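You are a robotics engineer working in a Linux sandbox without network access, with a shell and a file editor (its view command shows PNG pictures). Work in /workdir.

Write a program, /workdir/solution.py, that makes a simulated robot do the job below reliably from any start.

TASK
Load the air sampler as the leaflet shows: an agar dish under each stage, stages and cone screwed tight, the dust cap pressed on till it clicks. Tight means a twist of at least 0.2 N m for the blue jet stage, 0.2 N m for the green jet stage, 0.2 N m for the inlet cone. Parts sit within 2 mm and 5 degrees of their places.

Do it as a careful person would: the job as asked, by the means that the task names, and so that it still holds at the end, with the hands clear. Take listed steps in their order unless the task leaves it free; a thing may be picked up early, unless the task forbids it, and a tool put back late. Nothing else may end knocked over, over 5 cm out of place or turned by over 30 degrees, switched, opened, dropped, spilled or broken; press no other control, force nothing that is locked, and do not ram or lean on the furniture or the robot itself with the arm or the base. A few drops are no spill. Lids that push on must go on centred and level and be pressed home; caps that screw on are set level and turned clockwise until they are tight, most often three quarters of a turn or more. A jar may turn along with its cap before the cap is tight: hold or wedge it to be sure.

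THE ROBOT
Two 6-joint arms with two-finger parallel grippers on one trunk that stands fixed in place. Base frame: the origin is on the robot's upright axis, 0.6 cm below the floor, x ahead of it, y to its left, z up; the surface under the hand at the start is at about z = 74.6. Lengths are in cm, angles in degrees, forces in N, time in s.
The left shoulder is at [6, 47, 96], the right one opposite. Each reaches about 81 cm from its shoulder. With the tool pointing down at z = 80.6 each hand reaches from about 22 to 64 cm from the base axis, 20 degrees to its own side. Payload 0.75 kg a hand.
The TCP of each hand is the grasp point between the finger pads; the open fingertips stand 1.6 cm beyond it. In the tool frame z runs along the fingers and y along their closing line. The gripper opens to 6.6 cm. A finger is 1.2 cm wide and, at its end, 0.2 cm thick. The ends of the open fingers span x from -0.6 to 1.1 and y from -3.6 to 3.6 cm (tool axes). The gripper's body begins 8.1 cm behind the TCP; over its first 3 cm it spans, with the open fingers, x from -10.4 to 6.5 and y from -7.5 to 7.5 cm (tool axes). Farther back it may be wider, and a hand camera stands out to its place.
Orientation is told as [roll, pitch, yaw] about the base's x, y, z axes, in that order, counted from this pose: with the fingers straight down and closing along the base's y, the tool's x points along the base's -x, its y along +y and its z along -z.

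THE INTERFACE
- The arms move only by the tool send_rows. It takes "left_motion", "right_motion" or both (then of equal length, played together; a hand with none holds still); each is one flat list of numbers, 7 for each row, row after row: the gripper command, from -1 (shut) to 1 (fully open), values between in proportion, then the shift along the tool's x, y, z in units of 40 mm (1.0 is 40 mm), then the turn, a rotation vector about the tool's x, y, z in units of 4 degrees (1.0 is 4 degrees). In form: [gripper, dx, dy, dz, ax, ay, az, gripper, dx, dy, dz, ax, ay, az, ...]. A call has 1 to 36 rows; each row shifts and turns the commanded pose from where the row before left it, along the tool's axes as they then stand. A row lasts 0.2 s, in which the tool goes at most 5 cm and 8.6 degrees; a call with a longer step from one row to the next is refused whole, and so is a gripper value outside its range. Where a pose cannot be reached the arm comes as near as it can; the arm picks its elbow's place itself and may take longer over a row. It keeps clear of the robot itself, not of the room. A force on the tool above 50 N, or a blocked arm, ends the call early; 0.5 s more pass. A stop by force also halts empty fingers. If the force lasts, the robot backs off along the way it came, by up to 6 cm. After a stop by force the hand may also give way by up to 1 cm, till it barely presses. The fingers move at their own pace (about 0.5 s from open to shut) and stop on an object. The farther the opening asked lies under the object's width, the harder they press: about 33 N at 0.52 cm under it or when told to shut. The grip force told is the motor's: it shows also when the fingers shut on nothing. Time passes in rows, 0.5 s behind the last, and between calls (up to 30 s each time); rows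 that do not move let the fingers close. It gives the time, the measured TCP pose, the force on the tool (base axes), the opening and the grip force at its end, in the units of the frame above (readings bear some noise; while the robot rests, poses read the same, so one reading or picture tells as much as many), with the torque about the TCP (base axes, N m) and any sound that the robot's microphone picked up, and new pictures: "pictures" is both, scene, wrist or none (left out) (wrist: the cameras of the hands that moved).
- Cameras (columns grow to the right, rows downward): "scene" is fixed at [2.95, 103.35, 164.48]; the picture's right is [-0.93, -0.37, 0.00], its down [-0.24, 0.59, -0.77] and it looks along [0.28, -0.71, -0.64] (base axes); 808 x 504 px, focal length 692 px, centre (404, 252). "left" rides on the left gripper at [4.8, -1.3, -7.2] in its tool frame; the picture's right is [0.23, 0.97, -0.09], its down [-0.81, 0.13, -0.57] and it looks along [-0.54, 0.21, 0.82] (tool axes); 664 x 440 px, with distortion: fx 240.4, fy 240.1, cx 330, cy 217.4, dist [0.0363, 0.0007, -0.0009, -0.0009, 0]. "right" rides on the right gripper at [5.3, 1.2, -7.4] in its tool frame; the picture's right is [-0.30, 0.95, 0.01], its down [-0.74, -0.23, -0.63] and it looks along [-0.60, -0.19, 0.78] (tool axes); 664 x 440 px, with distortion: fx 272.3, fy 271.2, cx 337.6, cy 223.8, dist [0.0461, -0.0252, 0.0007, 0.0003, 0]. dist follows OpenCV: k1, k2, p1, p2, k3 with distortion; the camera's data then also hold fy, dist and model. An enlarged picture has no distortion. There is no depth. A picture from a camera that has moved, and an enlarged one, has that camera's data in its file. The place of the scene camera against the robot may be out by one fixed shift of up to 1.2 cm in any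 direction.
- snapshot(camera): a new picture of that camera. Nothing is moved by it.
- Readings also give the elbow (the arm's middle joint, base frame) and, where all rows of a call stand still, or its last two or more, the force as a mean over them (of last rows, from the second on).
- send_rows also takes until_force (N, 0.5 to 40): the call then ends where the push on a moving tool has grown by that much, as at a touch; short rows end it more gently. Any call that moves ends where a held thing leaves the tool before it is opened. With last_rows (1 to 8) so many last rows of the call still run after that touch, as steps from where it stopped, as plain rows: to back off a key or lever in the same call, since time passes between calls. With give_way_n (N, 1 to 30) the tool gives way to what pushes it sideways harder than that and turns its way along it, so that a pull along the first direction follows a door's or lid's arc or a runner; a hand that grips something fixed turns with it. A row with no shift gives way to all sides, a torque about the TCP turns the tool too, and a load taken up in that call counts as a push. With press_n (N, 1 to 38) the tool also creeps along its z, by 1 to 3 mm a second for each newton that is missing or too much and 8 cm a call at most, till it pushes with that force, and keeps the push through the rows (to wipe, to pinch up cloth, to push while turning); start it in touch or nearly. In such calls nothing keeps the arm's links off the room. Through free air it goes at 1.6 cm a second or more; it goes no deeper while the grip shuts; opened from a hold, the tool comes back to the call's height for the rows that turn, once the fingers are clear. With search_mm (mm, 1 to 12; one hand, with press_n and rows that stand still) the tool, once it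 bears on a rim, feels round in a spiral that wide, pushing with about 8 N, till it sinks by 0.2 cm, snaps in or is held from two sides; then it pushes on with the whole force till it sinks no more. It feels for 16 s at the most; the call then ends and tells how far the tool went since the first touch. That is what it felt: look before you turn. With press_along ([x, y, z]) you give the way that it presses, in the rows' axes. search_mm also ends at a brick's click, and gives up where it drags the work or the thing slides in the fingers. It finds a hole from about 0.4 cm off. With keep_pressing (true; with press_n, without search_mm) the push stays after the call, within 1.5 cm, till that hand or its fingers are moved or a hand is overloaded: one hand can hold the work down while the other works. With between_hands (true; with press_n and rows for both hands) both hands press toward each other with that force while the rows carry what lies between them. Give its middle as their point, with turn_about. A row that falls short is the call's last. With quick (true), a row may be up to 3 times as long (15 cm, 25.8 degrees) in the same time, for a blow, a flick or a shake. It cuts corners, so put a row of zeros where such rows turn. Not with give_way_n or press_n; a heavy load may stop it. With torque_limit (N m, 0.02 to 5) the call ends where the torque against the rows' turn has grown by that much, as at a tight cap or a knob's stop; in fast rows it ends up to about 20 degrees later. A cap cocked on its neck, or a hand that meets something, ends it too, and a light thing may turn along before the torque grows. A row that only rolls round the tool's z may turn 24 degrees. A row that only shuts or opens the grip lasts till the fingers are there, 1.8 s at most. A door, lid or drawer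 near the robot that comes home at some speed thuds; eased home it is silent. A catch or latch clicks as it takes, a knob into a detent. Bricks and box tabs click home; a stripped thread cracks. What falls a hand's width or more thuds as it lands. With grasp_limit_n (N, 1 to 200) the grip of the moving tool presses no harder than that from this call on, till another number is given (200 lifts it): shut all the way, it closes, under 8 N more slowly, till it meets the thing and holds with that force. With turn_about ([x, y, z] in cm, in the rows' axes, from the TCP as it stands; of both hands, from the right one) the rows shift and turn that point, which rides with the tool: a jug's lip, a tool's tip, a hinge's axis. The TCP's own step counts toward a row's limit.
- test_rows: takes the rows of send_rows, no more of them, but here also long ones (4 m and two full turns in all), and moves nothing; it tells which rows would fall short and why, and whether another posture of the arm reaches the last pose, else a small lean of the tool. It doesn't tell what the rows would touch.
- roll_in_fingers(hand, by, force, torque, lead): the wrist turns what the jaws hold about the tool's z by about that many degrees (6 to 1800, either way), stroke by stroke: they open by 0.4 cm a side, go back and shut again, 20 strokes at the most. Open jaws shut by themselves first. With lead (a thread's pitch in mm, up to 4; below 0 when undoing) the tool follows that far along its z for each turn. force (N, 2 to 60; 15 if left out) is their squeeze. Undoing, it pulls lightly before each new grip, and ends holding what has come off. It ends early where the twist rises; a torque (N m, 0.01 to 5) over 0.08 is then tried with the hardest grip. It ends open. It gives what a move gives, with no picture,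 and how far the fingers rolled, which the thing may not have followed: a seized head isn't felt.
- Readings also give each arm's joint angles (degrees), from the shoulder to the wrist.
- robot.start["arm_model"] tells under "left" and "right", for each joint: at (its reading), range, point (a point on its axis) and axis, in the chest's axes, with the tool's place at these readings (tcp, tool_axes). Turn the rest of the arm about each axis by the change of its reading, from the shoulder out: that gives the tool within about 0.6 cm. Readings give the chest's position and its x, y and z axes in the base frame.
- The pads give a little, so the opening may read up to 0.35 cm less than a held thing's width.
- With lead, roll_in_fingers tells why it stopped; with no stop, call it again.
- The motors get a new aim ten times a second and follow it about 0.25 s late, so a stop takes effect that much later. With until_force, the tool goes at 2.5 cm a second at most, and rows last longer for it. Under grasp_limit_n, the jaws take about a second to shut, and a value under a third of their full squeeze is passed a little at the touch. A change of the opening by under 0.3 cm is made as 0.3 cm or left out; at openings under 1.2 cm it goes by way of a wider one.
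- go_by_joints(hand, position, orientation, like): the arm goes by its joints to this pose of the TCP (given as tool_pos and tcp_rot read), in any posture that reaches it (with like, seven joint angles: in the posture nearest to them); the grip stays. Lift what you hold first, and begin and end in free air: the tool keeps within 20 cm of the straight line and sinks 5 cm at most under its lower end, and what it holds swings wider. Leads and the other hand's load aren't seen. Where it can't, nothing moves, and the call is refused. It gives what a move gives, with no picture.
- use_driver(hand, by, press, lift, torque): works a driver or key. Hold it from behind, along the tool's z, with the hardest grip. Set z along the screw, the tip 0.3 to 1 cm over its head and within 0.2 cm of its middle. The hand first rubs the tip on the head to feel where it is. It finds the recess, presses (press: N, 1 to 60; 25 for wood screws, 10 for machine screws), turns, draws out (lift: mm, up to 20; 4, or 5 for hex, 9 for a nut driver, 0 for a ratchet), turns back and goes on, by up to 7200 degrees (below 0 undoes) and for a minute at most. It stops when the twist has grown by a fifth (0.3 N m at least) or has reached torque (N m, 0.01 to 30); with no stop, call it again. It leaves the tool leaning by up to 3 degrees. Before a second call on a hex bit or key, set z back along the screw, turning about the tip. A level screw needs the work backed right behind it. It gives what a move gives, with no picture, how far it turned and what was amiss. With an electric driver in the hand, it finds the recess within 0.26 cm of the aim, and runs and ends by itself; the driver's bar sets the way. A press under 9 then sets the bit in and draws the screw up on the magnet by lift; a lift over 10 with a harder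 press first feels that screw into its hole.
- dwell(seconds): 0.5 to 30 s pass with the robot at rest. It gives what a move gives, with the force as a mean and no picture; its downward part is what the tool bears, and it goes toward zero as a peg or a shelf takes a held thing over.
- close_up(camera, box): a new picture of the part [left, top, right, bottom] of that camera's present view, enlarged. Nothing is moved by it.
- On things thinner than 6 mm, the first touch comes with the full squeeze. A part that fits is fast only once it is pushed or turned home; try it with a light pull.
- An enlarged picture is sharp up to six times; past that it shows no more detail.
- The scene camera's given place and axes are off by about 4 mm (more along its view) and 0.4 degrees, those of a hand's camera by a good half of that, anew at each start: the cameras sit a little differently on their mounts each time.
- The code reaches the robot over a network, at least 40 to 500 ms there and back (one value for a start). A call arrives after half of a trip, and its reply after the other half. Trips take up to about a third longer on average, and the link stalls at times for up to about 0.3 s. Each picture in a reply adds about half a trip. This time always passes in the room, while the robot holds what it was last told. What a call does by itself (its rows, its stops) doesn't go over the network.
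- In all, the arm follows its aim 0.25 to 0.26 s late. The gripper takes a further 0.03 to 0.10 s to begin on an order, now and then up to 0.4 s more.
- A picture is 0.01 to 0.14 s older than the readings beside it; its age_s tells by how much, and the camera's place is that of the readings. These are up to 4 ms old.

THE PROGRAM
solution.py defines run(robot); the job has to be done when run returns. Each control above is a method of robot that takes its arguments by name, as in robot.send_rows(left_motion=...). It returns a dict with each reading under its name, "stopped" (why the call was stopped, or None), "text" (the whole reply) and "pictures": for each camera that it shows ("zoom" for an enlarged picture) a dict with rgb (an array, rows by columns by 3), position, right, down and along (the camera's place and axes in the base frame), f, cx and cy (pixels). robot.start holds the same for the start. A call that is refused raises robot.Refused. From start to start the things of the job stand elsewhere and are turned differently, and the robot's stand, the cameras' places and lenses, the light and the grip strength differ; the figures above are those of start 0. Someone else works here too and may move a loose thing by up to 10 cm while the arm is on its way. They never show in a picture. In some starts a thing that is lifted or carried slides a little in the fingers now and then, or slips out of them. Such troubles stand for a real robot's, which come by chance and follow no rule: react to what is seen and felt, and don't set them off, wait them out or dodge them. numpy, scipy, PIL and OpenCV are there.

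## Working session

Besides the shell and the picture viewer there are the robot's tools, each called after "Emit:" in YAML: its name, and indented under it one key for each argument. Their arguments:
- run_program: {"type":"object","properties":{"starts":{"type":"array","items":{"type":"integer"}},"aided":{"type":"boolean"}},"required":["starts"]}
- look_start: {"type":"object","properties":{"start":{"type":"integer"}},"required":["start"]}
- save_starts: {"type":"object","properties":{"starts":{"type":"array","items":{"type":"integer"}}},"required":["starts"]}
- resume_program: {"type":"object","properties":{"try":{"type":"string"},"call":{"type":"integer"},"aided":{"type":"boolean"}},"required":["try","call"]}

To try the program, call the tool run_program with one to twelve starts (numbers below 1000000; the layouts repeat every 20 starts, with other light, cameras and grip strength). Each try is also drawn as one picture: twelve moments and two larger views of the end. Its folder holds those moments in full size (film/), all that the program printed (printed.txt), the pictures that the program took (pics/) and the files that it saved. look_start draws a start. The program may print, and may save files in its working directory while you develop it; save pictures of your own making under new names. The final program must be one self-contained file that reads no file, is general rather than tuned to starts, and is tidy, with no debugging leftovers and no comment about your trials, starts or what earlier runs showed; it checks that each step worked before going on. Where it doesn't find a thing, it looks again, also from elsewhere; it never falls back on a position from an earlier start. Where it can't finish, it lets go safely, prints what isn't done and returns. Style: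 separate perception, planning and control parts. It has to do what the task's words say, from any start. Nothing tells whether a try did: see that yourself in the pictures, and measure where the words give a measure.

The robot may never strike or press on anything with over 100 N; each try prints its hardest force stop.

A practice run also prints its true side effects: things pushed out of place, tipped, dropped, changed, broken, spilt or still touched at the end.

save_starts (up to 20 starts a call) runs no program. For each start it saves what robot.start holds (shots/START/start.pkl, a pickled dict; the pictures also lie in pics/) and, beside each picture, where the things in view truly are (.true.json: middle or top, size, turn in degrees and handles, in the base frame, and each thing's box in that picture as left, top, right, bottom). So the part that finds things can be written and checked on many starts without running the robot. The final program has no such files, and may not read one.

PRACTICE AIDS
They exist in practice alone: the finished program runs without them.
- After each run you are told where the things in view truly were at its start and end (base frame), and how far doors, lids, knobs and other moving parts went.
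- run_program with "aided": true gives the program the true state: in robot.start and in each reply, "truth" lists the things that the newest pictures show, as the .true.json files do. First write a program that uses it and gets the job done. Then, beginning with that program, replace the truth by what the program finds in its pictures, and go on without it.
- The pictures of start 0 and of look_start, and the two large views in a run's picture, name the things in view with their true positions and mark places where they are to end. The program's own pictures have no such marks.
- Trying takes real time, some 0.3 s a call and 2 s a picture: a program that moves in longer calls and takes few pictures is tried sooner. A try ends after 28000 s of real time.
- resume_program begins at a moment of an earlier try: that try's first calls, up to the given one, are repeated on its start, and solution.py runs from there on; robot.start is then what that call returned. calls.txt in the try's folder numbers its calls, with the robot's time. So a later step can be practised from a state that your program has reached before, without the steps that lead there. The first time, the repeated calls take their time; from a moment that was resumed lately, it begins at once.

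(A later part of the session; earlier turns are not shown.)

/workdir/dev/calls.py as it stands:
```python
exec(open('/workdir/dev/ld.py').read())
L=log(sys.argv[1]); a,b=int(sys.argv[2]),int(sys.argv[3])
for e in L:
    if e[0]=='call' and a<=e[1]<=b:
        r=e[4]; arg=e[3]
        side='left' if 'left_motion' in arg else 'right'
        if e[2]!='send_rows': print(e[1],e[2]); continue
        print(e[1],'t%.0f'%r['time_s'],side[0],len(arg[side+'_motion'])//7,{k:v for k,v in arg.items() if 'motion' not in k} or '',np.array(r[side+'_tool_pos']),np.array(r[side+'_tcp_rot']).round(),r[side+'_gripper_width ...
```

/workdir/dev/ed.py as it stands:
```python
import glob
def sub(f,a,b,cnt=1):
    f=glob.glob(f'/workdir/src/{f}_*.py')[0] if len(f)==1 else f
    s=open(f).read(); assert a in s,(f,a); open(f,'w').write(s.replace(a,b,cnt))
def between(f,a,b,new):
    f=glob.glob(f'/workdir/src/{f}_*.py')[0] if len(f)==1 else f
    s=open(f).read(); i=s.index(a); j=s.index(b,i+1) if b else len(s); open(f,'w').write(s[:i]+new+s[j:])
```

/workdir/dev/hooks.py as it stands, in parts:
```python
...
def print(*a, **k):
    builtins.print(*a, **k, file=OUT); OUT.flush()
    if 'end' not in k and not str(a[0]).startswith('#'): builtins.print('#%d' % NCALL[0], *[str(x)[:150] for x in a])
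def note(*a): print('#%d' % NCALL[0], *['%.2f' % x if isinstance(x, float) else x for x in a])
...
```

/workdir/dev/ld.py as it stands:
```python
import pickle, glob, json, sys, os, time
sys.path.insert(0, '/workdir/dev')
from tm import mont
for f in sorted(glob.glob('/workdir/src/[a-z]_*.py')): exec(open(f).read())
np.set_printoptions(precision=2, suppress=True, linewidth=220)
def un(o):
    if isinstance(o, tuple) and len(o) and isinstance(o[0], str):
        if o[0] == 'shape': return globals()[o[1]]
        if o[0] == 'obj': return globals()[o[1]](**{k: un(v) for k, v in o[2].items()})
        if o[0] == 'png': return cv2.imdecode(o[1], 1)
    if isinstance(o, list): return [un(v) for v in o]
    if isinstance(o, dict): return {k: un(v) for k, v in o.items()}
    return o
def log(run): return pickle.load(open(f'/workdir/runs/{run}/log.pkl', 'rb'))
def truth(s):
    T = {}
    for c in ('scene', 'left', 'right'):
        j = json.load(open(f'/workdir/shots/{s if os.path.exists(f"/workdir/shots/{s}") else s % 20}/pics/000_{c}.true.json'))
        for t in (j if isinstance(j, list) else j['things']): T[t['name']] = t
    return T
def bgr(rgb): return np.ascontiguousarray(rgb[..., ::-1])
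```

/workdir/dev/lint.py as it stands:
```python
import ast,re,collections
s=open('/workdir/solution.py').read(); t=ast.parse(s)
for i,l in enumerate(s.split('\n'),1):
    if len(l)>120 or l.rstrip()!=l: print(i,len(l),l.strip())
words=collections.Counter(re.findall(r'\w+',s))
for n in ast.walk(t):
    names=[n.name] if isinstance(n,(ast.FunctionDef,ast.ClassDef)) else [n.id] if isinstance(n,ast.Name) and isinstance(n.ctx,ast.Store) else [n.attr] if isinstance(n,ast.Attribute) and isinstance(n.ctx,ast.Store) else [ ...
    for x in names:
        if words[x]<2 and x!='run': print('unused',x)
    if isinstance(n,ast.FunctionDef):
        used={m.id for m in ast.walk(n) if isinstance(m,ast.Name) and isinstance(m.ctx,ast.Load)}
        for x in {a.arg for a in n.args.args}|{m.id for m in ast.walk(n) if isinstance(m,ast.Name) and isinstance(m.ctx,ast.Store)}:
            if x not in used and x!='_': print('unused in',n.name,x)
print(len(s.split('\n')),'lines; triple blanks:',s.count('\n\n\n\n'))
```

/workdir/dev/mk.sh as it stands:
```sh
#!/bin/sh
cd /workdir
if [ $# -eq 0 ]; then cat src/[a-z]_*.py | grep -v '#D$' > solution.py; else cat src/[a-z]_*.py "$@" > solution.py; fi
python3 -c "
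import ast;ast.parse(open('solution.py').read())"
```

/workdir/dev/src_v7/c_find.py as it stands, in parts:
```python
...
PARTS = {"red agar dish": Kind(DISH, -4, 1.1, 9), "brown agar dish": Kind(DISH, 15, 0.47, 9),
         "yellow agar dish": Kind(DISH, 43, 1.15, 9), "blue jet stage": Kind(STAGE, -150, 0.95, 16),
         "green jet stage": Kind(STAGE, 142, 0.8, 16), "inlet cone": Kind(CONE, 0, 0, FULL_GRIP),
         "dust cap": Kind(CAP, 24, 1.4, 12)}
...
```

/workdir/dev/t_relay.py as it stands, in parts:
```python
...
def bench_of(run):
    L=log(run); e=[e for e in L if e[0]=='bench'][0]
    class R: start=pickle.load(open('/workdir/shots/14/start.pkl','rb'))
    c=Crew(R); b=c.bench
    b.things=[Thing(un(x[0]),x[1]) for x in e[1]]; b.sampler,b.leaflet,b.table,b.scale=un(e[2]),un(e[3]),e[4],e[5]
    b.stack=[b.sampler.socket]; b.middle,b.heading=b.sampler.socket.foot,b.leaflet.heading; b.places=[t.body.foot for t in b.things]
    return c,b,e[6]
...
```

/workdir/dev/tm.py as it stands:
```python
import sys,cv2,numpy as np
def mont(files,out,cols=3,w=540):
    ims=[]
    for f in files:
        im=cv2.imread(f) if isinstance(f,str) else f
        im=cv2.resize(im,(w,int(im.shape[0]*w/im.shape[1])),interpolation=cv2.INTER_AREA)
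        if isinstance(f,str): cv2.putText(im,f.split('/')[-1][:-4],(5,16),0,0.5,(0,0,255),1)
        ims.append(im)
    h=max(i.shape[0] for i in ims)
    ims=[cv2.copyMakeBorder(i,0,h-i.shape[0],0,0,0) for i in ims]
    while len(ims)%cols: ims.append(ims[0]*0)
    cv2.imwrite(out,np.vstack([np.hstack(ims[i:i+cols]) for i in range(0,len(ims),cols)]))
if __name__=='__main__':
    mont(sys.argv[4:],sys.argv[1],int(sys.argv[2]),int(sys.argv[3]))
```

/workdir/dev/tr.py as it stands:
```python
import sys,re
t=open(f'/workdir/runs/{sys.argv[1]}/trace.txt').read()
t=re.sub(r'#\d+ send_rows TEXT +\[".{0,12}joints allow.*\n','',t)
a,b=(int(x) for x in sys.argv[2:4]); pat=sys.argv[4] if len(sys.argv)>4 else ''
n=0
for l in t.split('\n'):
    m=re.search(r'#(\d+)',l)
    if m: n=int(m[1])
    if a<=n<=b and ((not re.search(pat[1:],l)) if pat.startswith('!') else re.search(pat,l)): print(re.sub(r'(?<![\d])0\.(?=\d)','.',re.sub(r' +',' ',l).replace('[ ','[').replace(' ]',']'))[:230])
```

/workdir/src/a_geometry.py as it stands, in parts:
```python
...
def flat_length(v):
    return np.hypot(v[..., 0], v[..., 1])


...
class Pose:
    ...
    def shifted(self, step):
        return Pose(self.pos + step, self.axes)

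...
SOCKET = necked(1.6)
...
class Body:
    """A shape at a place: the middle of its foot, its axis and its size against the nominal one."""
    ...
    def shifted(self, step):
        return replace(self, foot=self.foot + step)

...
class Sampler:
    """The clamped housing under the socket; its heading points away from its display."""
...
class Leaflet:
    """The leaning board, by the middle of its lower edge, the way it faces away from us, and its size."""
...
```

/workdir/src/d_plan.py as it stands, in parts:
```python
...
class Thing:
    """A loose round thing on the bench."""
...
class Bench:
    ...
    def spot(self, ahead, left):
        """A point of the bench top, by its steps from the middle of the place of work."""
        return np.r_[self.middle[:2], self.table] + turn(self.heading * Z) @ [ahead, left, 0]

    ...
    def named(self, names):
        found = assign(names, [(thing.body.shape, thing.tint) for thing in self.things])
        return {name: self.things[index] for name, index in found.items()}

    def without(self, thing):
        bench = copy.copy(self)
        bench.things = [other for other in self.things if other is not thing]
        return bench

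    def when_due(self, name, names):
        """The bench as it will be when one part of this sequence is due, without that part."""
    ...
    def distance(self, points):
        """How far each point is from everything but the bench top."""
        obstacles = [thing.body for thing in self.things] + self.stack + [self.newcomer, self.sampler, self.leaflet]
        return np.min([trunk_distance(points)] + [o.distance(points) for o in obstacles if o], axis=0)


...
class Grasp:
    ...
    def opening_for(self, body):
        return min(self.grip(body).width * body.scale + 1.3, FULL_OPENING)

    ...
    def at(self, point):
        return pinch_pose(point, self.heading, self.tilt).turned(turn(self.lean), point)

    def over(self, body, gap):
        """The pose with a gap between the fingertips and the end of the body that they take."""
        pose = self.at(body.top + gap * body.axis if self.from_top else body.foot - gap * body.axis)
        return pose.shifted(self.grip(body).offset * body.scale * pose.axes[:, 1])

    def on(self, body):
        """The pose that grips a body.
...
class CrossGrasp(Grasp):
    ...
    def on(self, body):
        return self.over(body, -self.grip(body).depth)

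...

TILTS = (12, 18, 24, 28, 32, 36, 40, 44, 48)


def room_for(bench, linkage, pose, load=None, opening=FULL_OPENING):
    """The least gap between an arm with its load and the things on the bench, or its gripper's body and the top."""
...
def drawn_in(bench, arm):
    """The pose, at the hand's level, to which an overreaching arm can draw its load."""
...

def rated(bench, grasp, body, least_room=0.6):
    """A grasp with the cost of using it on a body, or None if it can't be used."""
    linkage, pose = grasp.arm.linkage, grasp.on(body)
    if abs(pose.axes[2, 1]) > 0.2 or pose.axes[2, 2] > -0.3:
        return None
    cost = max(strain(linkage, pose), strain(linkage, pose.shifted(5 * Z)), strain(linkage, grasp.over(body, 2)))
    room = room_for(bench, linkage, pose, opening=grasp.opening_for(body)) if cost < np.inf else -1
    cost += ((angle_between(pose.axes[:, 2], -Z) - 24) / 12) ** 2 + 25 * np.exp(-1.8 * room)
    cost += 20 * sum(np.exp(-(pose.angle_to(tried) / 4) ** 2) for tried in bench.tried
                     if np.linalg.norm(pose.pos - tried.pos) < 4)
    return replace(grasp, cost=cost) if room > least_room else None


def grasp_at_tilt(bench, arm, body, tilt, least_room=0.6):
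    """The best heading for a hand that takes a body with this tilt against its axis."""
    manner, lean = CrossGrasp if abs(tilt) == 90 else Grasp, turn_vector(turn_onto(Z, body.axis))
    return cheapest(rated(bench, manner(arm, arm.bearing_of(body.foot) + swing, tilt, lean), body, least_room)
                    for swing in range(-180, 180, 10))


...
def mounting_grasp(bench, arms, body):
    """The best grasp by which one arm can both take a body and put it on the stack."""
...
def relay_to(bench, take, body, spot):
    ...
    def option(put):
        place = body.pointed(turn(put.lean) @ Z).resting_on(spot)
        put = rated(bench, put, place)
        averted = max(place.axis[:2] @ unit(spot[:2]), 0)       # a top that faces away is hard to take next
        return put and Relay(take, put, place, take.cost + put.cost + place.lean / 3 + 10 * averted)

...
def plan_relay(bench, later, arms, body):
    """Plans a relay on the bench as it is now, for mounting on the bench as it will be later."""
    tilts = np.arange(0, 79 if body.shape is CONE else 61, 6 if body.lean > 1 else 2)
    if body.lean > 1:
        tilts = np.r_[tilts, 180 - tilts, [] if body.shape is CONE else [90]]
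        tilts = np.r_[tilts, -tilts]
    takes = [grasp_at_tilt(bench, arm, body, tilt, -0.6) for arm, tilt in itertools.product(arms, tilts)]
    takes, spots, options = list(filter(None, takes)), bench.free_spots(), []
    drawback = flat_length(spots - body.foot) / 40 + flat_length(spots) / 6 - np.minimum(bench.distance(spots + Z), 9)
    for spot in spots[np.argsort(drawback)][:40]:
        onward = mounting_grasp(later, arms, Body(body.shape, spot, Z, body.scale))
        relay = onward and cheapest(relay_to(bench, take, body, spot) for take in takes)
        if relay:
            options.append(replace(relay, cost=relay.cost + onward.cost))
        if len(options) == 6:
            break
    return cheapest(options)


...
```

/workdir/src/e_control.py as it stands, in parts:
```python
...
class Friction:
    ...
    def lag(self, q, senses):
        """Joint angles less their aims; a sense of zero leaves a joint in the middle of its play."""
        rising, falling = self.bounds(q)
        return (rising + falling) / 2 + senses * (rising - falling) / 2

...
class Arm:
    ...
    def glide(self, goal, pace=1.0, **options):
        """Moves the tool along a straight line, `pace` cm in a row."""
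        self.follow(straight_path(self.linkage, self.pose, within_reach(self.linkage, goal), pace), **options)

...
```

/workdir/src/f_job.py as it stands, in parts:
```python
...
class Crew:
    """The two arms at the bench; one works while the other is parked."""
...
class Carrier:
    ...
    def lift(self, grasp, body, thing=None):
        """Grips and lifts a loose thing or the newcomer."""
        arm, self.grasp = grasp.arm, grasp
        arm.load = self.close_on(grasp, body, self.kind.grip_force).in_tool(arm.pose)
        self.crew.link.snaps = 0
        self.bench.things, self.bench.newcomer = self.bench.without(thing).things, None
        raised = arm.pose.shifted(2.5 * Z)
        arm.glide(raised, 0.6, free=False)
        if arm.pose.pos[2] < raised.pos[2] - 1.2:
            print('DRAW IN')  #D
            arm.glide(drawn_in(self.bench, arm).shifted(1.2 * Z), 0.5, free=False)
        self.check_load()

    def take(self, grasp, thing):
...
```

Emit:
run_program:
  starts: [300,301,304,306,310,312]
  aided: true

```text
start 300: the program ran to its end; ended at 619 s after 218 calls; force stops 0; side effects: none; picture: runs/042_start300/film.png
truly, at the start (base frame, cm): yellow agar dish middle [45.1, -4.4, 75.2], turned -152.0 degrees; red agar dish middle [47.0, 45.0, 75.2], turned -59.0 degrees; brown agar dish middle [55.8, 25.9, 75.2], turned -14.0 degrees; blue jet stage middle [36.3, 7.2, 76.3], turned 36.0 degrees; green jet stage middle [38.9, -11.7, 76.3], turned 171.0 degrees; inlet cone middle [54.6, 5.1, 77.2], turned -38.0 degrees; orange dust cap middle [38.2, 36.3, 75.3], turned -20.0 degrees; leaflet middle [72.5, 12.8, 87.0], turned -96.0 degrees
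truly, at the end (base frame, cm): yellow agar dish middle [45.1, -4.4, 75.2], turned -152.0 degrees; red agar dish middle [47.0, 45.0, 75.2], turned -59.0 degrees; brown agar dish middle [55.8, 25.9, 75.2], turned -14.0 degrees; blue jet stage middle [40.6, 0.9, 76.3], turned 28.0 degrees; green jet stage middle [48.9, 35.9, 76.3], turned -77.0 degrees; inlet cone middle [52.6, 5.6, 77.2], turned -38.0 degrees; orange dust cap middle [38.3, 20.1, 75.3], turned -118.0 degrees; crusted electrode middle [43.9, -76.6, 75.3], turned -84.0 degrees
#123 DRAW IN
#126 RESULT blue jet stage None FAILED stopped in row 8 (left hand): the held thing left the tool; the commanded pose is now the measured one
#148 DRAW IN
#162 RESULT green jet stage released at 62 [0] True
#178 DRAW IN
#181 RESULT inlet cone [0] FAILED stopped in row 7 (left hand): the held thing left the tool; the commanded pose is now the measured one
#215 RESULT dust cap released at 73 [0] True

start 301: the program ran to its end; ended at 636 s after 226 calls; force stops 0; side effects: none; picture: runs/042_start301/film.png
truly, at the start (base frame, cm): red agar dish middle [58.3, 27.9, 74.8], turned -137.0 degrees; yellow agar dish middle [46.1, -13.1, 74.8], turned 108.0 degrees; brown agar dish middle [35.7, 6.9, 74.8], turned -141.0 degrees; blue jet stage middle [36.4, -14.0, 76.0], turned -86.0 degrees; green jet stage middle [42.3, -27.6, 76.0], turned -106.0 degrees; inlet cone middle [56.9, -11.6, 77.0], turned 122.0 degrees; orange dust cap middle [37.8, 26.0, 74.9], turned -114.0 degrees
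truly, at the end (base frame, cm): red agar dish middle [58.3, 27.9, 74.8], turned -137.0 degrees; yellow agar dish middle [46.1, -13.1, 74.8], turned 108.0 degrees; brown agar dish middle [35.7, 6.9, 74.8], turned -141.0 degrees; blue jet stage middle [36.3, -1.1, 76.0], turned 115.0 degrees; green jet stage middle [41.8, -25.1, 76.0], turned -92.0 degrees; inlet cone middle [36.2, -15.2, 77.0], turned -122.0 degrees; orange dust cap middle [57.8, 17.0, 74.9], turned 108.0 degrees
#107 RESULT blue jet stage released at 68 [0] True
#123 RESULT green jet stage [0] FAILED stopped in row 10 (right hand): the held thing left the tool; the commanded pose is now the measured one
#159 inlet cone: something is in the hand's way
#195 RESULT inlet cone released at 83 [124, 124, 0] True
#223 RESULT dust cap released at 63 [0] True

start 304: the program ran to its end; ended at 1454 s after 489 calls; force stops 0; side effects: none; picture: runs/042_start304/film.png
truly, at the start (base frame, cm): red agar dish middle [40.2, 10.3, 74.8], turned -14.0 degrees; brown agar dish middle [45.7, -41.3, 74.8], turned -135.0 degrees; yellow agar dish middle [46.9, 21.8, 74.8], turned 7.0 degrees; blue jet stage middle [53.0, -5.5, 75.8], turned -17.0 degrees; green jet stage middle [26.7, -38.8, 75.8], turned 146.0 degrees; inlet cone middle [51.7, -21.7, 76.7], turned 147.0 degrees; orange dust cap middle [30.2, -2.7, 74.9], turned 144.0 degrees; leaflet middle [73.3, -18.3, 86.5], turned -95.0 degrees
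truly, at the end (base frame, cm): red agar dish middle [40.2, 10.3, 74.8], turned -14.0 degrees; brown agar dish middle [45.7, -41.3, 74.8], turned -135.0 degrees; yellow agar dish middle [46.9, 21.8, 74.8], turned 7.0 degrees; blue jet stage middle [48.9, -28.4, 75.8], turned -98.0 degrees; green jet stage middle [42.8, -29.4, 75.8], turned -49.0 degrees; inlet cone middle [30.5, 10.5, 76.7], turned -178.0 degrees; orange dust cap middle [29.4, -23.6, 74.9], turned 17.0 degrees
#161 DRAW IN
#175 RESULT blue jet stage released at 57 [0] True
#200 RESULT green jet stage released at 67 [0] True
#243 inlet cone: the fingers missed the part
#255 inlet cone: the part has moved
#268 inlet cone: the part has moved
#284 inlet cone: the part is not under the hand
#324 inlet cone: the fingers do not get round the part
#378 RESULT inlet cone released at 57 [123, 124, 124, 124, 123, 123, 0] True
#486 RESULT dust cap released at 72 [178, 91, 0] True

start 306: the program ran to its end; ended at 1342 s after 417 calls; force stops 0; side effects: none; picture: runs/042_start306/film.png
truly, at the start (base frame, cm): red agar dish middle [56.3, 22.9, 74.6], turned -54.0 degrees; brown agar dish middle [57.0, 33.5, 74.6], turned 168.0 degrees; yellow agar dish middle [49.3, 34.1, 74.6], turned -138.0 degrees; blue jet stage middle [33.7, 2.7, 75.8], turned -148.0 degrees; green jet stage middle [32.6, 19.1, 75.8], turned 118.0 degrees; inlet cone middle [51.5, -6.1, 76.8], turned 56.0 degrees; orange dust cap middle [43.2, -3.1, 74.7], turned -32.0 degrees
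truly, at the end (base frame, cm): red agar dish middle [56.3, 22.9, 74.6], turned -54.0 degrees; brown agar dish middle [57.0, 33.5, 74.6], turned 168.0 degrees; yellow agar dish middle [49.3, 34.1, 74.6], turned -138.0 degrees; blue jet stage middle [34.6, 31.2, 75.8], turned 3.0 degrees; green jet stage middle [32.4, 12.9, 75.8], turned -4.0 degrees; inlet cone middle [39.9, -7.5, 76.8], turned 75.0 degrees; orange dust cap middle [34.3, 1.3, 74.7], turned -106.0 degrees
#152 blue jet stage: the fingers missed the part
#189 RESULT blue jet stage released at 74 [179, 89, 89, 0] True
#314 RESULT green jet stage released at 60 [179, 179, 90, 0] True
#339 RESULT inlet cone [179, 179, 90, 0] FAILED something is in the hand's way
#394 DRAW IN
#414 RESULT dust cap released at 57 [0, 0] True

start 310: the program ran to its end; ended at 1418 s after 420 calls; force stops 1, the hardest at 50 N; side effects: none; picture: runs/042_start310/film.png
truly, at the start (base frame, cm): brown agar dish middle [61.6, 11.8, 75.5], turned 100.0 degrees; yellow agar dish middle [65.8, 24.8, 75.5], turned -55.0 degrees; red agar dish middle [29.9, 5.4, 75.5], turned -114.0 degrees; blue jet stage middle [56.6, -18.4, 76.7], turned -52.0 degrees; green jet stage middle [41.6, 3.8, 76.7], turned -170.0 degrees; inlet cone middle [40.2, -14.7, 77.7], turned -53.0 degrees; orange dust cap middle [55.4, -31.5, 75.7], turned 0.0 degrees
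truly, at the end (base frame, cm): brown agar dish middle [61.6, 11.8, 75.5], turned 100.0 degrees; yellow agar dish middle [65.8, 24.8, 75.5], turned -55.0 degrees; red agar dish middle [29.9, 5.4, 75.5], turned -114.0 degrees; blue jet stage middle [52.2, -23.7, 76.7], turned 13.0 degrees; green jet stage middle [38.1, 21.6, 76.7], turned -9.0 degrees; inlet cone middle [29.3, -15.5, 77.7], turned 29.0 degrees; orange dust cap middle [36.0, -26.7, 75.7], turned 42.0 degrees
#73 RESULT blue jet stage released at 60 [0] True
#106 RESULT green jet stage released at 60 [0] True
#168 inlet cone: the fingers do not get round the part
#203 DRAW IN
#286 inlet cone: stopped in row 5 (right hand): the force on the tool passed its limit at 50 N (the readings are from after the stop); the commanded pose i
#327 RESULT inlet cone released at 65 [124, 125, 125, 124, 123, 0] True
#417 RESULT dust cap released at 66 [178, 91, 0] True

start 312: the program ran to its end; ended at 1320 s after 407 calls; force stops 0; side effects: none; picture: runs/042_start312/film.png
truly, at the start (base frame, cm): brown agar dish middle [44.0, 14.2, 73.7], turned 109.0 degrees; yellow agar dish middle [57.4, 1.7, 73.7], turned 63.0 degrees; red agar dish middle [33.5, -1.4, 73.7], turned 146.0 degrees; blue jet stage middle [35.6, -27.0, 74.8], turned 22.0 degrees; green jet stage middle [46.5, -44.0, 74.8], turned 62.0 degrees; inlet cone middle [58.2, -19.4, 75.8], turned -20.0 degrees; orange dust cap middle [53.4, -35.9, 73.8], turned 31.0 degrees
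truly, at the end (base frame, cm): brown agar dish middle [44.0, 14.2, 73.7], turned 109.0 degrees; yellow agar dish middle [57.4, 1.7, 73.7], turned 63.0 degrees; red agar dish middle [33.5, -1.4, 73.7], turned 146.0 degrees; blue jet stage middle [40.3, -26.1, 74.8], turned 113.0 degrees; green jet stage middle [32.0, -17.5, 74.8], turned -162.0 degrees; inlet cone middle [33.7, -40.7, 75.8], turned 132.0 degrees; orange dust cap middle [47.1, -38.7, 73.8], turned -128.0 degrees
#89 RESULT blue jet stage released at 66 [0] True
#222 RESULT green jet stage released at 69 [179, 179, 89, 0] True
#292 RESULT inlet cone released at 73 [123, 0] True
#318 DRAW IN
#404 RESULT dust cap released at 75 [177, 90, 0] True
```

```bash
cd /workdir; python3 dev/calls.py 042_start300 121 126 | cut -c1-170; python3 dev/calls.py 042_start300 176 181 | cut -c1-170; echo; python3 dev/calls.py 042_start306 334 339 | cut -c1-170; echo; python3 dev/tr.py 042_start310 150 327 '!look|down' | cut -c1-150; python3 dev/calls.py 042_start310 280 287 | cut -c1-170; grep -c "left the tool" runs/029_start30[01]/printed.txt
```

```text
121 t311 l 4  [36.3   7.79 78.83] [ -1. -16. -88.] 6.61 0.1 [-8.  9.  3.] [-0.12 -0.13  0.06]  
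122 t314 l 8 {'grasp_limit_n': 16} [36.32  7.78 78.83] [ -1. -16. -89.] 5.22 15.4 [-4.  4.  4.] [ 0.13  0.25 -0.02]  
123 t316 l 8  [36.08  8.08 79.81] [ -2. -14. -88.] 5.22 16.2 [-1.  1. -7.] [-0.24 -0.22  0.08]  
124 t318 l 6  [35.94  8.29 79.87] [ -2. -14. -88.] 5.22 15.3 [-2.  3. -6.] [-0.22 -0.18  0.09]  
125 close_up
126 t323 l 32  [39.89  2.44 81.47] [   9.  -23. -106.] 1.77 0.1 [ 2. -2.  1.] [ 0.16  0.21 -0.09] stopped in row 8 (left hand): the held thing left the tool; the comman 
176 t500 l 6  [54.46  5.59 80.47] [  2. -22. -39.] 3.57 0.1 [ 5. -3.  4.] [0.17 0.25 0.02]  
177 t503 l 8 {'grasp_limit_n': 200} [54.43  5.55 80.39] [  2. -22. -40.] 2.26 32.1 [ 2. -1.  7.] [-0.01  0.14 -0.01]  
178 t506 l 8  [53.99  5.91 80.42] [  2. -20. -39.] 2.26 32.3 [ 1. -1. -9.] [-0.23 -0.24  0.  ]  
179 t508 l 7  [53.38  6.11 80.43] [  2. -19. -39.] 2.26 31.9 [ 15. -11.  -2.] [-0.33 -0.21  0.01]  
180 close_up
181 t512 l 36  [52.03  4.18 82.01] [ -9. -18. -34.] 0.0 24.3 [-9.  8. -1.] [-0.16 -0.26  0.04] stopped in row 7 (left hand): the held thing left the tool; the comman 

334 t1119 l 4  [51.47 -4.96 80.02] [ -1. -34. -48.] 3.89 0.1 [-4.  5.  3.] [-0.01 -0.09 -0.02]  
335 t1122 l 8 {'grasp_limit_n': 200} [51.49 -4.94 80.02] [ -1. -34. -48.] 2.44 33.3 [0. 1. 4.] [0.23 0.31 0.01]  
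336 t1124 l 8  [51.35 -4.74 81.58] [ -0. -33. -48.] 2.44 33.4 [-1.  0. -9.] [-0.26 -0.19  0.03]  
337 close_up
338 t1132 l 36  [37.55 -6.77 83.02] [ 21.  42. 113.] 2.44 32.8 [ 2. -2.  2.] [ 0.12  0.21 -0.29]  
339 t1136 l 18  [34.77 -6.17 80.28] [ 55.  -1. 174.] 2.44 33.3 [-8.  9. 12.] [-0.07 -0.18  0.  ]  

inlet cone: the fingers do not get round the part
#178 HUNT [39.07 11.3 77.26] 125 [39.03 11.21 77.4] [.01 -.82 -.57]
#178 RELAY inlet cone left 102.00 -85.13 [32.85 -2.93 77.85] 72.00 28.60
DRAW IN
#247 HUNT [32.61 -8.86 77.32] 125 [32.78 -9. 77.24] [-.54 -.61 -.58]
#247 RELAY inlet cone right -102.00 52.51 [30.81 -11.78 77.85] 72.00 28.68
#280 HUNT [25.84 -16.15 77.76] 125 [25.76 -16.31 77.62] [.08 -.83 -.55]
#280 RELAY inlet cone right -78.00 86.98 [29.26 -15.77 76.34] 30.00 23.32
#286 send_rows STOP stopped in row 5 (right hand): the force on the tool passed its limit at 50 N (the readings are from after the stop); the commande
inlet cone: stopped in row 5 (right hand): the force on the tool passed its limit at 50 N (the readings are from after the stop); the commanded pose i
#295 HUNT [25.91 -16.13 77.34] 125 [25.74 -16.31 77.6] [.08 -.83 -.55]
#295 RELAY inlet cone right -78.00 97.02 [29.26 -15.77 76.34] 30.00 26.83
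#327 HUNT [28.47 -14.19 78.] 0 [28.74 -14.39 77.97] [-0. -0. 1.]
RESULT inlet cone released at 65 [124, 125, 125, 124, 123, 0] True
280 close_up
281 go_by_joints
282 t1022 r 36  [ 27.47 -24.3   77.63] [  9. -48.  93.] 3.86 0.1 [-7. -4.  6.] [0.24 0.17 0.14]  
283 t1024 r 2  [ 27.5  -24.32  77.55] [  9. -48.  93.] 3.86 0.1 [-6. -3.  7.] [0.2  0.14 0.17]  
284 close_up
285 t1027 r 7  [ 28.37 -22.47  76.83] [ 11. -47.  91.] 3.59 0.1 [-16. -30.  28.] [ 0.07  0.   -0.13]  
286 t1028 r 5  [ 28.33 -22.49  76.87] [ 13. -47.  89.] 3.76 0.2 [-4. -4.  6.] [-0.25 -0.14 -0.17] stopped in row 5 (right hand): the force on the tool passed its limit  
287 t1030 r 4 {'grasp_limit_n': 200} [ 28.19 -22.5   76.97] [ 13. -47.  89.] 4.88 0.1 [ -8. -10.  11.] [-0.21 -0.28 -0.29]  
runs/029_start300/printed.txt:0
runs/029_start301/printed.txt:2
```

```bash
cd /workdir && cat dev/carry.py | head -30; cat > dev/lagdata.py <<'EOF'
exec(open('/workdir/dev/ld.py').read())
class R: start=pickle.load(open('/workdir/shots/14/start.pkl','rb'))
D={}
for run in sys.argv[1:]:
    run=os.path.basename(run)
    try: L=log(run)
    except Exception: continue
    rows=[]; Rd={}
    for e in L:
        if e[0]=='call':
            prev=dict(Rd); Rd.update(e[4]); a=e[3]
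        if e[0]=='lag':
            side='left' if 'left_motion' in a else 'right'
            w,g=Rd[side+'_gripper_width'],Rd[side+'_grasp_force']
            load='' if g<3 else 'cone' if w<2.65 and g>20 else 'cap' if w<3.4 else 'dish' if g<12 else 'stage'
            q0=np.delete(np.array(prev.get(side+'_joint angles',Rd[side+'_joint angles'])),2)
            rows.append(dict(n=e[1],side=side,q=e[3],aim=e[4],senses=e[5],pred=e[6],load=load,q0=q0,F=Rd[side+'_wrist_force']))
    D[run]=rows
pickle.dump(D,open('/tmp/lag.pkl','wb'))
EOF
python3 dev/lagdata.py runs/029_* runs/031_* runs/035_* runs/036_* runs/037_* && python3 - <<'EOF'
import pickle,numpy as np
np.set_printoptions(suppress=True,precision=2)
D=pickle.load(open('/tmp/lag.pkl','rb'))
A=[r for v in D.values() for r in v]
for j in (1,2):
 for load in ('','dish','stage','cone','cap'):
  for s in (-1,1):
    e=np.array([r['q'][j]-r['aim'][j]-r['pred'][j] for r in A if r['load']==load and r['senses'][j]==s and abs(r['q'][j]-r['q0'][j])>2])
    if len(e): print(j,load or 'none',s,len(e),np.percentile(e,[1,10,50,90,99]))
EOF
```

```text
exec(open('/workdir/dev/ld.py').read())
tot=hi=far=0
for d in sorted(sum((glob.glob(f'/workdir/runs/{p}_*') for p in sys.argv[1:]),[])):
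    L=log(d.split('/')[-1]); b=[e for e in L if e[0]=='bench'][0]; so=un(b[2]).socket.foot; last={}; out=[]
    for e in L:
        if e[0]!='call': continue
        a,r=e[3],e[4]
        if e[2]=='send_rows':
            s='left' if 'left_motion' in a else 'right'; rows=np.reshape(a[s+'_motion'],(-1,7))
            if rows[0,0]==-1 and 'grasp_limit_n' not in a and r['stopped'] and 'left the' in r['stopped'] and len(rows)>9:
                p=np.array(r[s+'_tool_pos']); out.append('#%d w%.1f h%.1f d%.0f'%(e[1],last[s+'_gripper_width'],p[2]-b[4],flat_length(p-so)))
            if rows[0,0]==-1 and len(rows)>12 and last[s+'_grasp_force']>3 and last[s+'_tool_pos'][2]<b[4]+10:
                p=Pose(np.array(last[s+'_tool_pos']),Rotation.from_euler('xyz',last[s+'_tcp_rot'],degrees=True).as_matrix()@TOOL_DOWN); z0=p.pos[2]; n=0
                for row in rows:
                    p=Pose(p.to_world(4*row[1:4]),p.axes@turn(4*row[4:])); tot+=1
                    if p.pos[2]>z0+2.5: hi+=1; far+=flat_length(p.pos-so)>15; n+=flat_length(p.pos-so)>15
                if n>6: out.append('(far high #%d: %d)'%(e[1],n))
        last.update(r)
    if out: print(d[-12:],*out)
print(tot,hi,far)
1 none -1 756 [-1.67 -1.2  -0.44  0.43  0.98]
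1 none 1 2288 [-1.   -0.5   0.    0.69  1.3 ]
1 dish -1 98 [-0.72 -0.28  0.23  0.66  0.94]
1 dish 1 105 [-0.45 -0.27  0.05  0.4   1.4 ]
1 stage -1 78 [-0.7  -0.42  0.23  0.89  1.47]
1 stage 1 50 [-0.47 -0.32  0.21  0.79  1.24]
1 cone -1 25 [-0.98  0.13  0.33  0.66  0.76]
1 cone 1 44 [-0.39 -0.2   0.21  0.74  0.92]
1 cap -1 44 [-0.44 -0.13  0.13  0.51  1.33]
1 cap 1 56 [-0.41 -0.23  0.02  0.31  0.6 ]
2 none -1 1551 [-1.15 -0.64 -0.06  0.59  1.12]
2 none 1 1450 [-0.99 -0.47  0.13  0.74  1.41]
2 dish -1 49 [-0.68 -0.54 -0.05  0.29  0.68]
2 dish 1 128 [-0.49 -0.25  0.13  0.68  1.19]
2 stage -1 39 [-1.23 -0.72 -0.04  0.44  0.92]
2 stage 1 90 [-0.59 -0.29  0.15  0.63  0.99]
2 cone -1 11 [-0.78 -0.73 -0.22  0.02  0.05]
2 cone 1 82 [-0.59 -0.26  0.07  0.53  1.06]
2 cap -1 27 [-0.81 -0.65 -0.04  0.3   0.78]
2 cap 1 102 [-0.71 -0.34  0.07  0.38  0.84]
```

```bash
cd /workdir && python3 - <<'EOF'
exec(open('/workdir/dev/ed.py').read())
sub('d','''        pose = self.at(body.top + gap * body.axis if self.from_top else body.foot - gap * body.axis)
''','''        outward = np.r_[body.axis[:2], abs(body.axis[2])] if gap > 0 else body.axis     # never into the bench
        pose = self.at(body.top + gap * outward if self.from_top else body.foot - gap * body.axis)
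''')
sub('f','''        raised = arm.pose.shifted(2.5 * Z)
        arm.glide(raised, 0.6, free=False)
        if arm.pose.pos[2] < raised.pos[2] - 1.2:
            print('DRAW IN')  #D
            arm.glide(drawn_in(self.bench, arm).shifted(1.2 * Z), 0.5, free=False)
''','''        raised = arm.pose.shifted(3 * Z)
        arm.glide(raised, 0.6)
        if arm.pose.pos[2] < raised.pos[2] - 1.7:
            note('DRAW IN', arm.pose.pos[2] - raised.pos[2] + 3)  #D
            arm.glide(drawn_in(self.bench, arm).shifted(2.5 * Z), 0.5, free=False)
            note('DRAWN', arm.pose.pos[2] - raised.pos[2] + 3)  #D
''')
EOF
cat > dev/t_layouts.py <<'EOF'
sys_argv=None
exec(open('/workdir/dev/t_relay.py').read().split("if __name__")[0])
seen={}
for d in sorted(glob.glob('/workdir/runs/0*_start*')):
    s=int(d.split('start')[-1]); n=int(os.path.basename(d)[:3])
    if n in (29,31,35,36,37): seen[s%20]=os.path.basename(d)
for k in sorted(seen):
    c,b,order=bench_of(seen[k]); out=[]
    for n,t in b.named(order).items():
        p=t.body.foot; sh=min(flat_length(p-a.linkage.shoulder) for a in c.arms); h=b.sampler.distance((p+Z)[None])[0]-t.body.radius
        o=min(flat_length(p-u.body.foot)-u.body.radius-t.body.radius for u in b.things if u is not t)
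        out.append('%s %.0f/%.0f/%.0f'%(n[:2],sh,h,o))
    print(k,b.sampler.socket.foot[:2].round(),round(b.sampler.heading),*sorted(out))
pickle.dump(seen,open('/tmp/seen.pkl','wb'))
EOF
python3 dev/t_layouts.py
```

```text
0 [47. 20.] -4 bl 50/4/9 br 55/1/15 du 35/8/9 gr 49/19/4 in 65/6/7 re 43/13/9 ye 58/12/4
1 [50.  3.] 1 bl 46/7/4 br 50/5/14 du 39/14/14 gr 43/16/8 in 63/3/5 re 56/13/17 ye 54/2/4
2 [49. -1.] 3 bl 72/20/10 br 43/9/7 du 52/5/7 gr 52/12/5 in 62/6/5 re 52/7/7 ye 55/12/7
3 [48. -2.] -7 bl 70/4/14 br 48/6/13 du 54/7/13 gr 41/12/6 in 54/10/6 re 64/5/6 ye 45/22/15
4 [44. -8.] -7 bl 62/1/10 br 40/21/14 du 50/8/13 gr 22/24/14 in 52/5/10 re 50/6/9 ye 49/16/9
5 [44. 15.] 11 bl 55/7/14 br 38/1/5 du 41/5/5 gr 55/27/19 in 42/2/7 re 65/2/3 ye 58/-1/3
6 [48. 15.] 3 bl 52/5/6 br 54/8/2 du 58/6/4 gr 39/5/9 in 62/7/4 re 57/1/5 ye 46/5/2
7 [50. 11.] 1 bl 59/2/5 br 38/15/8 du 63/3/7 gr 48/13/5 in 71/0/7 re 43/5/8 ye 52/12/10
8 [46.  9.] 1 bl 60/22/16 br 59/7/7 du 52/2/14 gr 39/19/19 in 67/3/7 re 64/2/9 ye 56/21/12
9 [49. -6.] 3 bl 52/4/7 br 54/7/9 du 42/19/9 gr 42/15/7 in 72/4/16 re 53/5/17 ye 69/20/15
10 [51. -2.] -1 bl 57/4/8 br 65/5/8 du 51/18/8 gr 56/1/5 in 46/4/10 re 49/13/5 ye 63/18/8
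11 [55. -7.] 3 bl 56/5/11 br 63/13/9 du 44/21/9 gr 56/10/8 in 53/-0/8 re 54/9/9 ye 44/18/11
12 [ 45. -12.] -6 bl 35/5/14 br 51/14/13 du 48/13/6 gr 40/18/6 in 59/0/12 re 54/5/14 ye 68/6/13
13 [52. -9.] -10 bl 49/6/6 br 72/1/16 du 56/20/18 gr 60/9/6 in 42/7/6 re 57/6/16 ye 31/25/15
14 [53. -8.] 7 bl 54/1/12 br 50/13/2 du 58/21/10 gr 35/15/12 in 74/3/16 re 45/20/2 ye 62/15/25
15 [45. -7.] -4 bl 70/7/9 br 54/0/4 du 61/5/4 gr 32/13/17 in 51/2/14 re 56/3/9 ye 49/17/9
16 [48.  4.] -2 bl 58/18/8 br 63/22/9 du 58/1/6 gr 57/3/8 in 56/-0/10 re 38/10/17 ye 55/9/6
17 [44. -9.] -2 bl 47/16/3 br 38/16/2 du 54/29/5 gr 60/5/6 in 41/7/2 re 63/2/6 ye 53/19/5
18 [48. -1.] -10 bl 42/8/5 br 43/24/14 du 66/6/7 gr 49/15/9 in 61/2/11 re 56/7/7 ye 36/15/5
19 [44. -8.] 0 bl 72/8/11 br 63/18/11 du 52/4/13 gr 39/5/4 in 34/8/4 re 57/6/13 ye 48/3/10
```

```bash
cd /workdir && nproc && cat > dev/t_monte.py <<'EOF'
import os; os.environ['OMP_NUM_THREADS']=os.environ['OPENBLAS_NUM_THREADS']='1'
exec(open('/workdir/dev/ld.py').read())
class R: start=pickle.load(open('/workdir/shots/14/start.pkl','rb'))
def one(seed):
    r=np.random.default_rng(seed); c=Crew(R); b=c.bench; b.table,b.scale=r.uniform(73,75),r.uniform(.93,1.08); h=r.uniform(-11,11)
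    so=Body(SOCKET,np.array([r.uniform(43,56),r.uniform(-13,21),b.table+6*b.scale]),Z,b.scale); b.sampler=Sampler(so,h); b.stack=[so]; b.middle,b.heading=so.foot,h
    b.leaflet=Leaflet(b.spot(r.uniform(20,27),r.uniform(-8,8)),h,1.0); order=list(PARTS)
    for n in order:
        while True:
            p=np.array([r.uniform(26,74),so.foot[1]+r.uniform(-34,36),b.table]); body=Body(PARTS[n].shape,p,Z,b.scale)
            if min(flat_length(p-a.linkage.shoulder) for a in c.arms)<75 and b.sampler.distance((p+Z)[None])[0]>body.radius and b.leaflet.distance((p+Z)[None])[0]>body.radius+2 and all(flat_length(p-t.body.foot)>t.body.radius+body.radius+1.5 for t in b.things): break
        b.things.append(Thing(body,PARTS[n].tint)); b.places.append(p)
    out=[]
    for n in order:
        t=b.named(order)[n]
        if mounting_grasp(b.when_due(n,order),c.arms,t.body): continue
        rel=plan_relay(b.without(t),b.when_due(n,order),c.arms,t.body); p=t.body.foot
        room=rel and room_for(b.without(t),rel.take.arm.linkage,rel.take.on(t.body),opening=rel.take.opening_for(t.body))
        if not rel or room<0.3:
            e=copy.copy(b); e.things=[]; alone=plan_relay(e,b.when_due(n,order),c.arms,t.body)
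            out.append((seed,n[:5],room and round(float(room),1),alone and round(alone.cost),p[:2].round(),so.foot[:2].round(),round(min(flat_length(p-a.linkage.shoulder) for a in c.arms)),round(b.sampler.distance((p+Z)[None])[0]-t.body.radius)))
        if rel: t.body=rel.place
    return out
if __name__=='__main__':
    import multiprocessing
    with multiprocessing.Pool() as P: O=P.map(one,range(int(sys.argv[1])),1)
    for o in sum(O,[]): print(*o)
    print(sum(any(x[2] is None for x in o) for o in O),'of',len(O))
EOF
timeout 570 python3 dev/t_monte.py 60
```

```text
2
19 dust  None None [52. -4.] [44. -2.] 63 0
22 blue  0.2 33 [64. -2.] [51.  3.] 74 1
26 blue  0.3 34 [67.  4.] [52. 15.] 74 4
36 red a None None [68. -7.] [48. 10.] 74 14
41 brown None None [67.  6.] [54. 16.] 74 3
42 brown -0.1 38 [ 65. -13.] [ 52. -10.] 69 1
42 dust  None 12 [69. 11.] [ 52. -10.] 73 16
53 dust  None None [65. -8.] [55. -9.] 70 2
57 dust  None None [54.  3.] [47.  0.] 65 0
6 of 60
```

```bash
cd /workdir && python3 - <<'EOF'
exec(open('/workdir/dev/ed.py').read())
sub('d','''        tilts = np.r_[tilts, -tilts]
    takes = [grasp_at_tilt(bench, arm, body, tilt, -0.6) for arm, tilt in itertools.product(arms, tilts)]
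''','''    takes = [grasp_at_tilt(bench, arm, body, tilt, -0.6) for arm in arms for tilt in (*tilts, *-tilts)]
''')
EOF
sed -i 's/range(int(sys.argv\[1\]))/eval(sys.argv[1])/' dev/t_monte.py; timeout 570 python3 dev/t_monte.py "[19,22,26,36,41,42,53,57]"; python3 dev/t_relay.py runs/036_start314 runs/036_start333 runs/036_start331 runs/037_start349 runs/037_start347 runs/036_start342;  python3 - <<'EOF'
import pickle
s=pickle.load(open('/workdir/shots/14/start.pkl','rb')); print(s['arm_model']['left']['range'])
EOF
```

```text
19 dust  None None [52. -4.] [44. -2.] 63 0
22 blue  0.2 33 [64. -2.] [51.  3.] 74 1
26 blue  0.3 34 [67.  4.] [52. 15.] 74 4
36 red a None None [68. -7.] [48. 10.] 74 14
41 brown None None [67.  6.] [54. 16.] 74 3
42 brown -0.1 38 [ 65. -13.] [ 52. -10.] 69 1
42 dust  None 12 [69. 11.] [ 52. -10.] 73 16
53 dust  None None [65. -8.] [55. -9.] 70 2
57 dust  None None [54.  3.] [47.  0.] 65 0
6 of 8
314 | [re l-24 h-61 r3.5 sp8.2 c2 10s] | bl r24 r3.8 | ye r24 r5.8 | gr r24 r8.0 | [br l-24 h-116 r2.4 sp7.7 c3 9s] | [in l54 h-40 r0.6 sp1.9 c33 3s] | [in l58 h-50 r0.2 sp2.3 c45 4s] | [du l-24 h97 r5.9 sp6.1 c3 9s]
333 | [br l44 h-61 r1.0 sp2.3 c17 4s] | bl r24 r4.5 | ye r24 r5.7 | gr r24 r6.4 | re r24 r4.8 | in r24 r7.2 | [du l-24 h-137 r5.7 sp7.1 c2 10s]
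331 | [br l22 h-27 r5.9 sp5.7 c3 6s] | bl r28 r7.3 | ye r28 r4.2 | gr r28 r6.8 | [re l-22 h51 r5.0 sp6.2 c4 8s] | in r28 r3.0 | du r32 r5.2
349 | re r24 r6.0 | bl r24 r5.0 | br l36 r4.5 | gr r24 r8.3 | ye r36 r4.5 | [in r40 h48 r1.5 sp1.7 c12 5s] | du l40 r3.9
347 | ye l18 r6.2 | bl l24 r3.3 | re l24 r3.8 | gr l28 r7.4 | br l24 r6.0 | [in l36 h-38 r1.0 sp2.2 c11 5s] | [du l30 h-90 r0.5 sp2.1 c17 7s]
342 | ye l28 r5.1 | [bl r46 h18 r2.1 sp1.7 c16 3s] | re r28 r4.5 | gr r28 r6.8 | br r28 r6.2 | in r32 r7.1 | du l32 r3.7
[[-175.0, 175.0], [-104.0, 70.0], [0.0, 0.0], [2.0, 178.0], [-175.0, 175.0], [-105.0, 126.0], [-175.0, 175.0]]
```

```bash
cd /workdir && python3 - <<'EOF'
exec(open('/workdir/dev/ed.py').read())
sub('d','''    takes = [grasp_at_tilt(bench, arm, body, tilt, -0.6) for arm in arms for tilt in (*tilts, *-tilts)]
''','''        tilts = np.r_[tilts, -tilts]
    takes = [grasp_at_tilt(bench, arm, body, tilt, SCANT_ROOM) for arm, tilt in itertools.product(arms, tilts)]
''')
sub('d','put = rated(bench, put, place)','put = rated(bench, put, place, SCANT_ROOM)')
sub('d','''TILTS = (12, 18, 24, 28, 32, 36, 40, 44, 48)
''','''TILTS = (12, 18, 24, 28, 32, 36, 40, 44, 48)
FAIR_ROOM, SCANT_ROOM = 0.6, -0.6       # round the hull, which is a little larger than the hand
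''')
sub('d','def rated(bench, grasp, body, least_room=0.6):','def rated(bench, grasp, body, least_room):')
sub('d','tilt, least_room=0.6):','tilt, least_room=FAIR_ROOM):')
EOF
timeout 570 python3 dev/t_monte.py "[36,41,42,53]"; python3 dev/t_relay.py runs/036_start314 runs/036_start333 runs/037_start347;  sh dev/mk.sh && python3 dev/lint.py; sh dev/mk.sh dev/hooks.py
```

```text
36 red a None None [68. -7.] [48. 10.] 74 14
41 brown None None [67.  6.] [54. 16.] 74 3
42 brown -0.1 38 [ 65. -13.] [ 52. -10.] 69 1
42 dust  None 12 [69. 11.] [ 52. -10.] 73 16
53 dust  None None [65. -8.] [55. -9.] 70 2
4 of 4
314 | [re l22 h-101 r3.2 sp18.3 c3 5s] | bl r24 r3.8 | ye r24 r5.8 | gr r24 r8.0 | [br l20 h-76 r3.6 sp15.2 c3 5s] | [in l54 h-40 r0.6 sp1.9 c33 2s] | [in l58 h-50 r0.2 sp2.3 c45 2s] | [du l20 h-23 r6.5 sp9.1 c3 5s]
333 | [br l44 h-61 r1.0 sp2.3 c17 3s] | bl r24 r4.5 | ye r24 r5.7 | gr r24 r6.4 | re r24 r4.8 | in r24 r7.2 | [du l22 h-57 r6.2 sp11.2 c3 5s]
347 | ye l18 r6.2 | bl l24 r3.3 | re l24 r3.8 | gr l28 r7.4 | br l24 r6.0 | [in l36 h-38 r1.0 sp2.2 c11 4s] | [du l30 h-90 r0.5 sp2.1 c17 4s]
unused in grip self
2145 lines; triple blanks: 0
```

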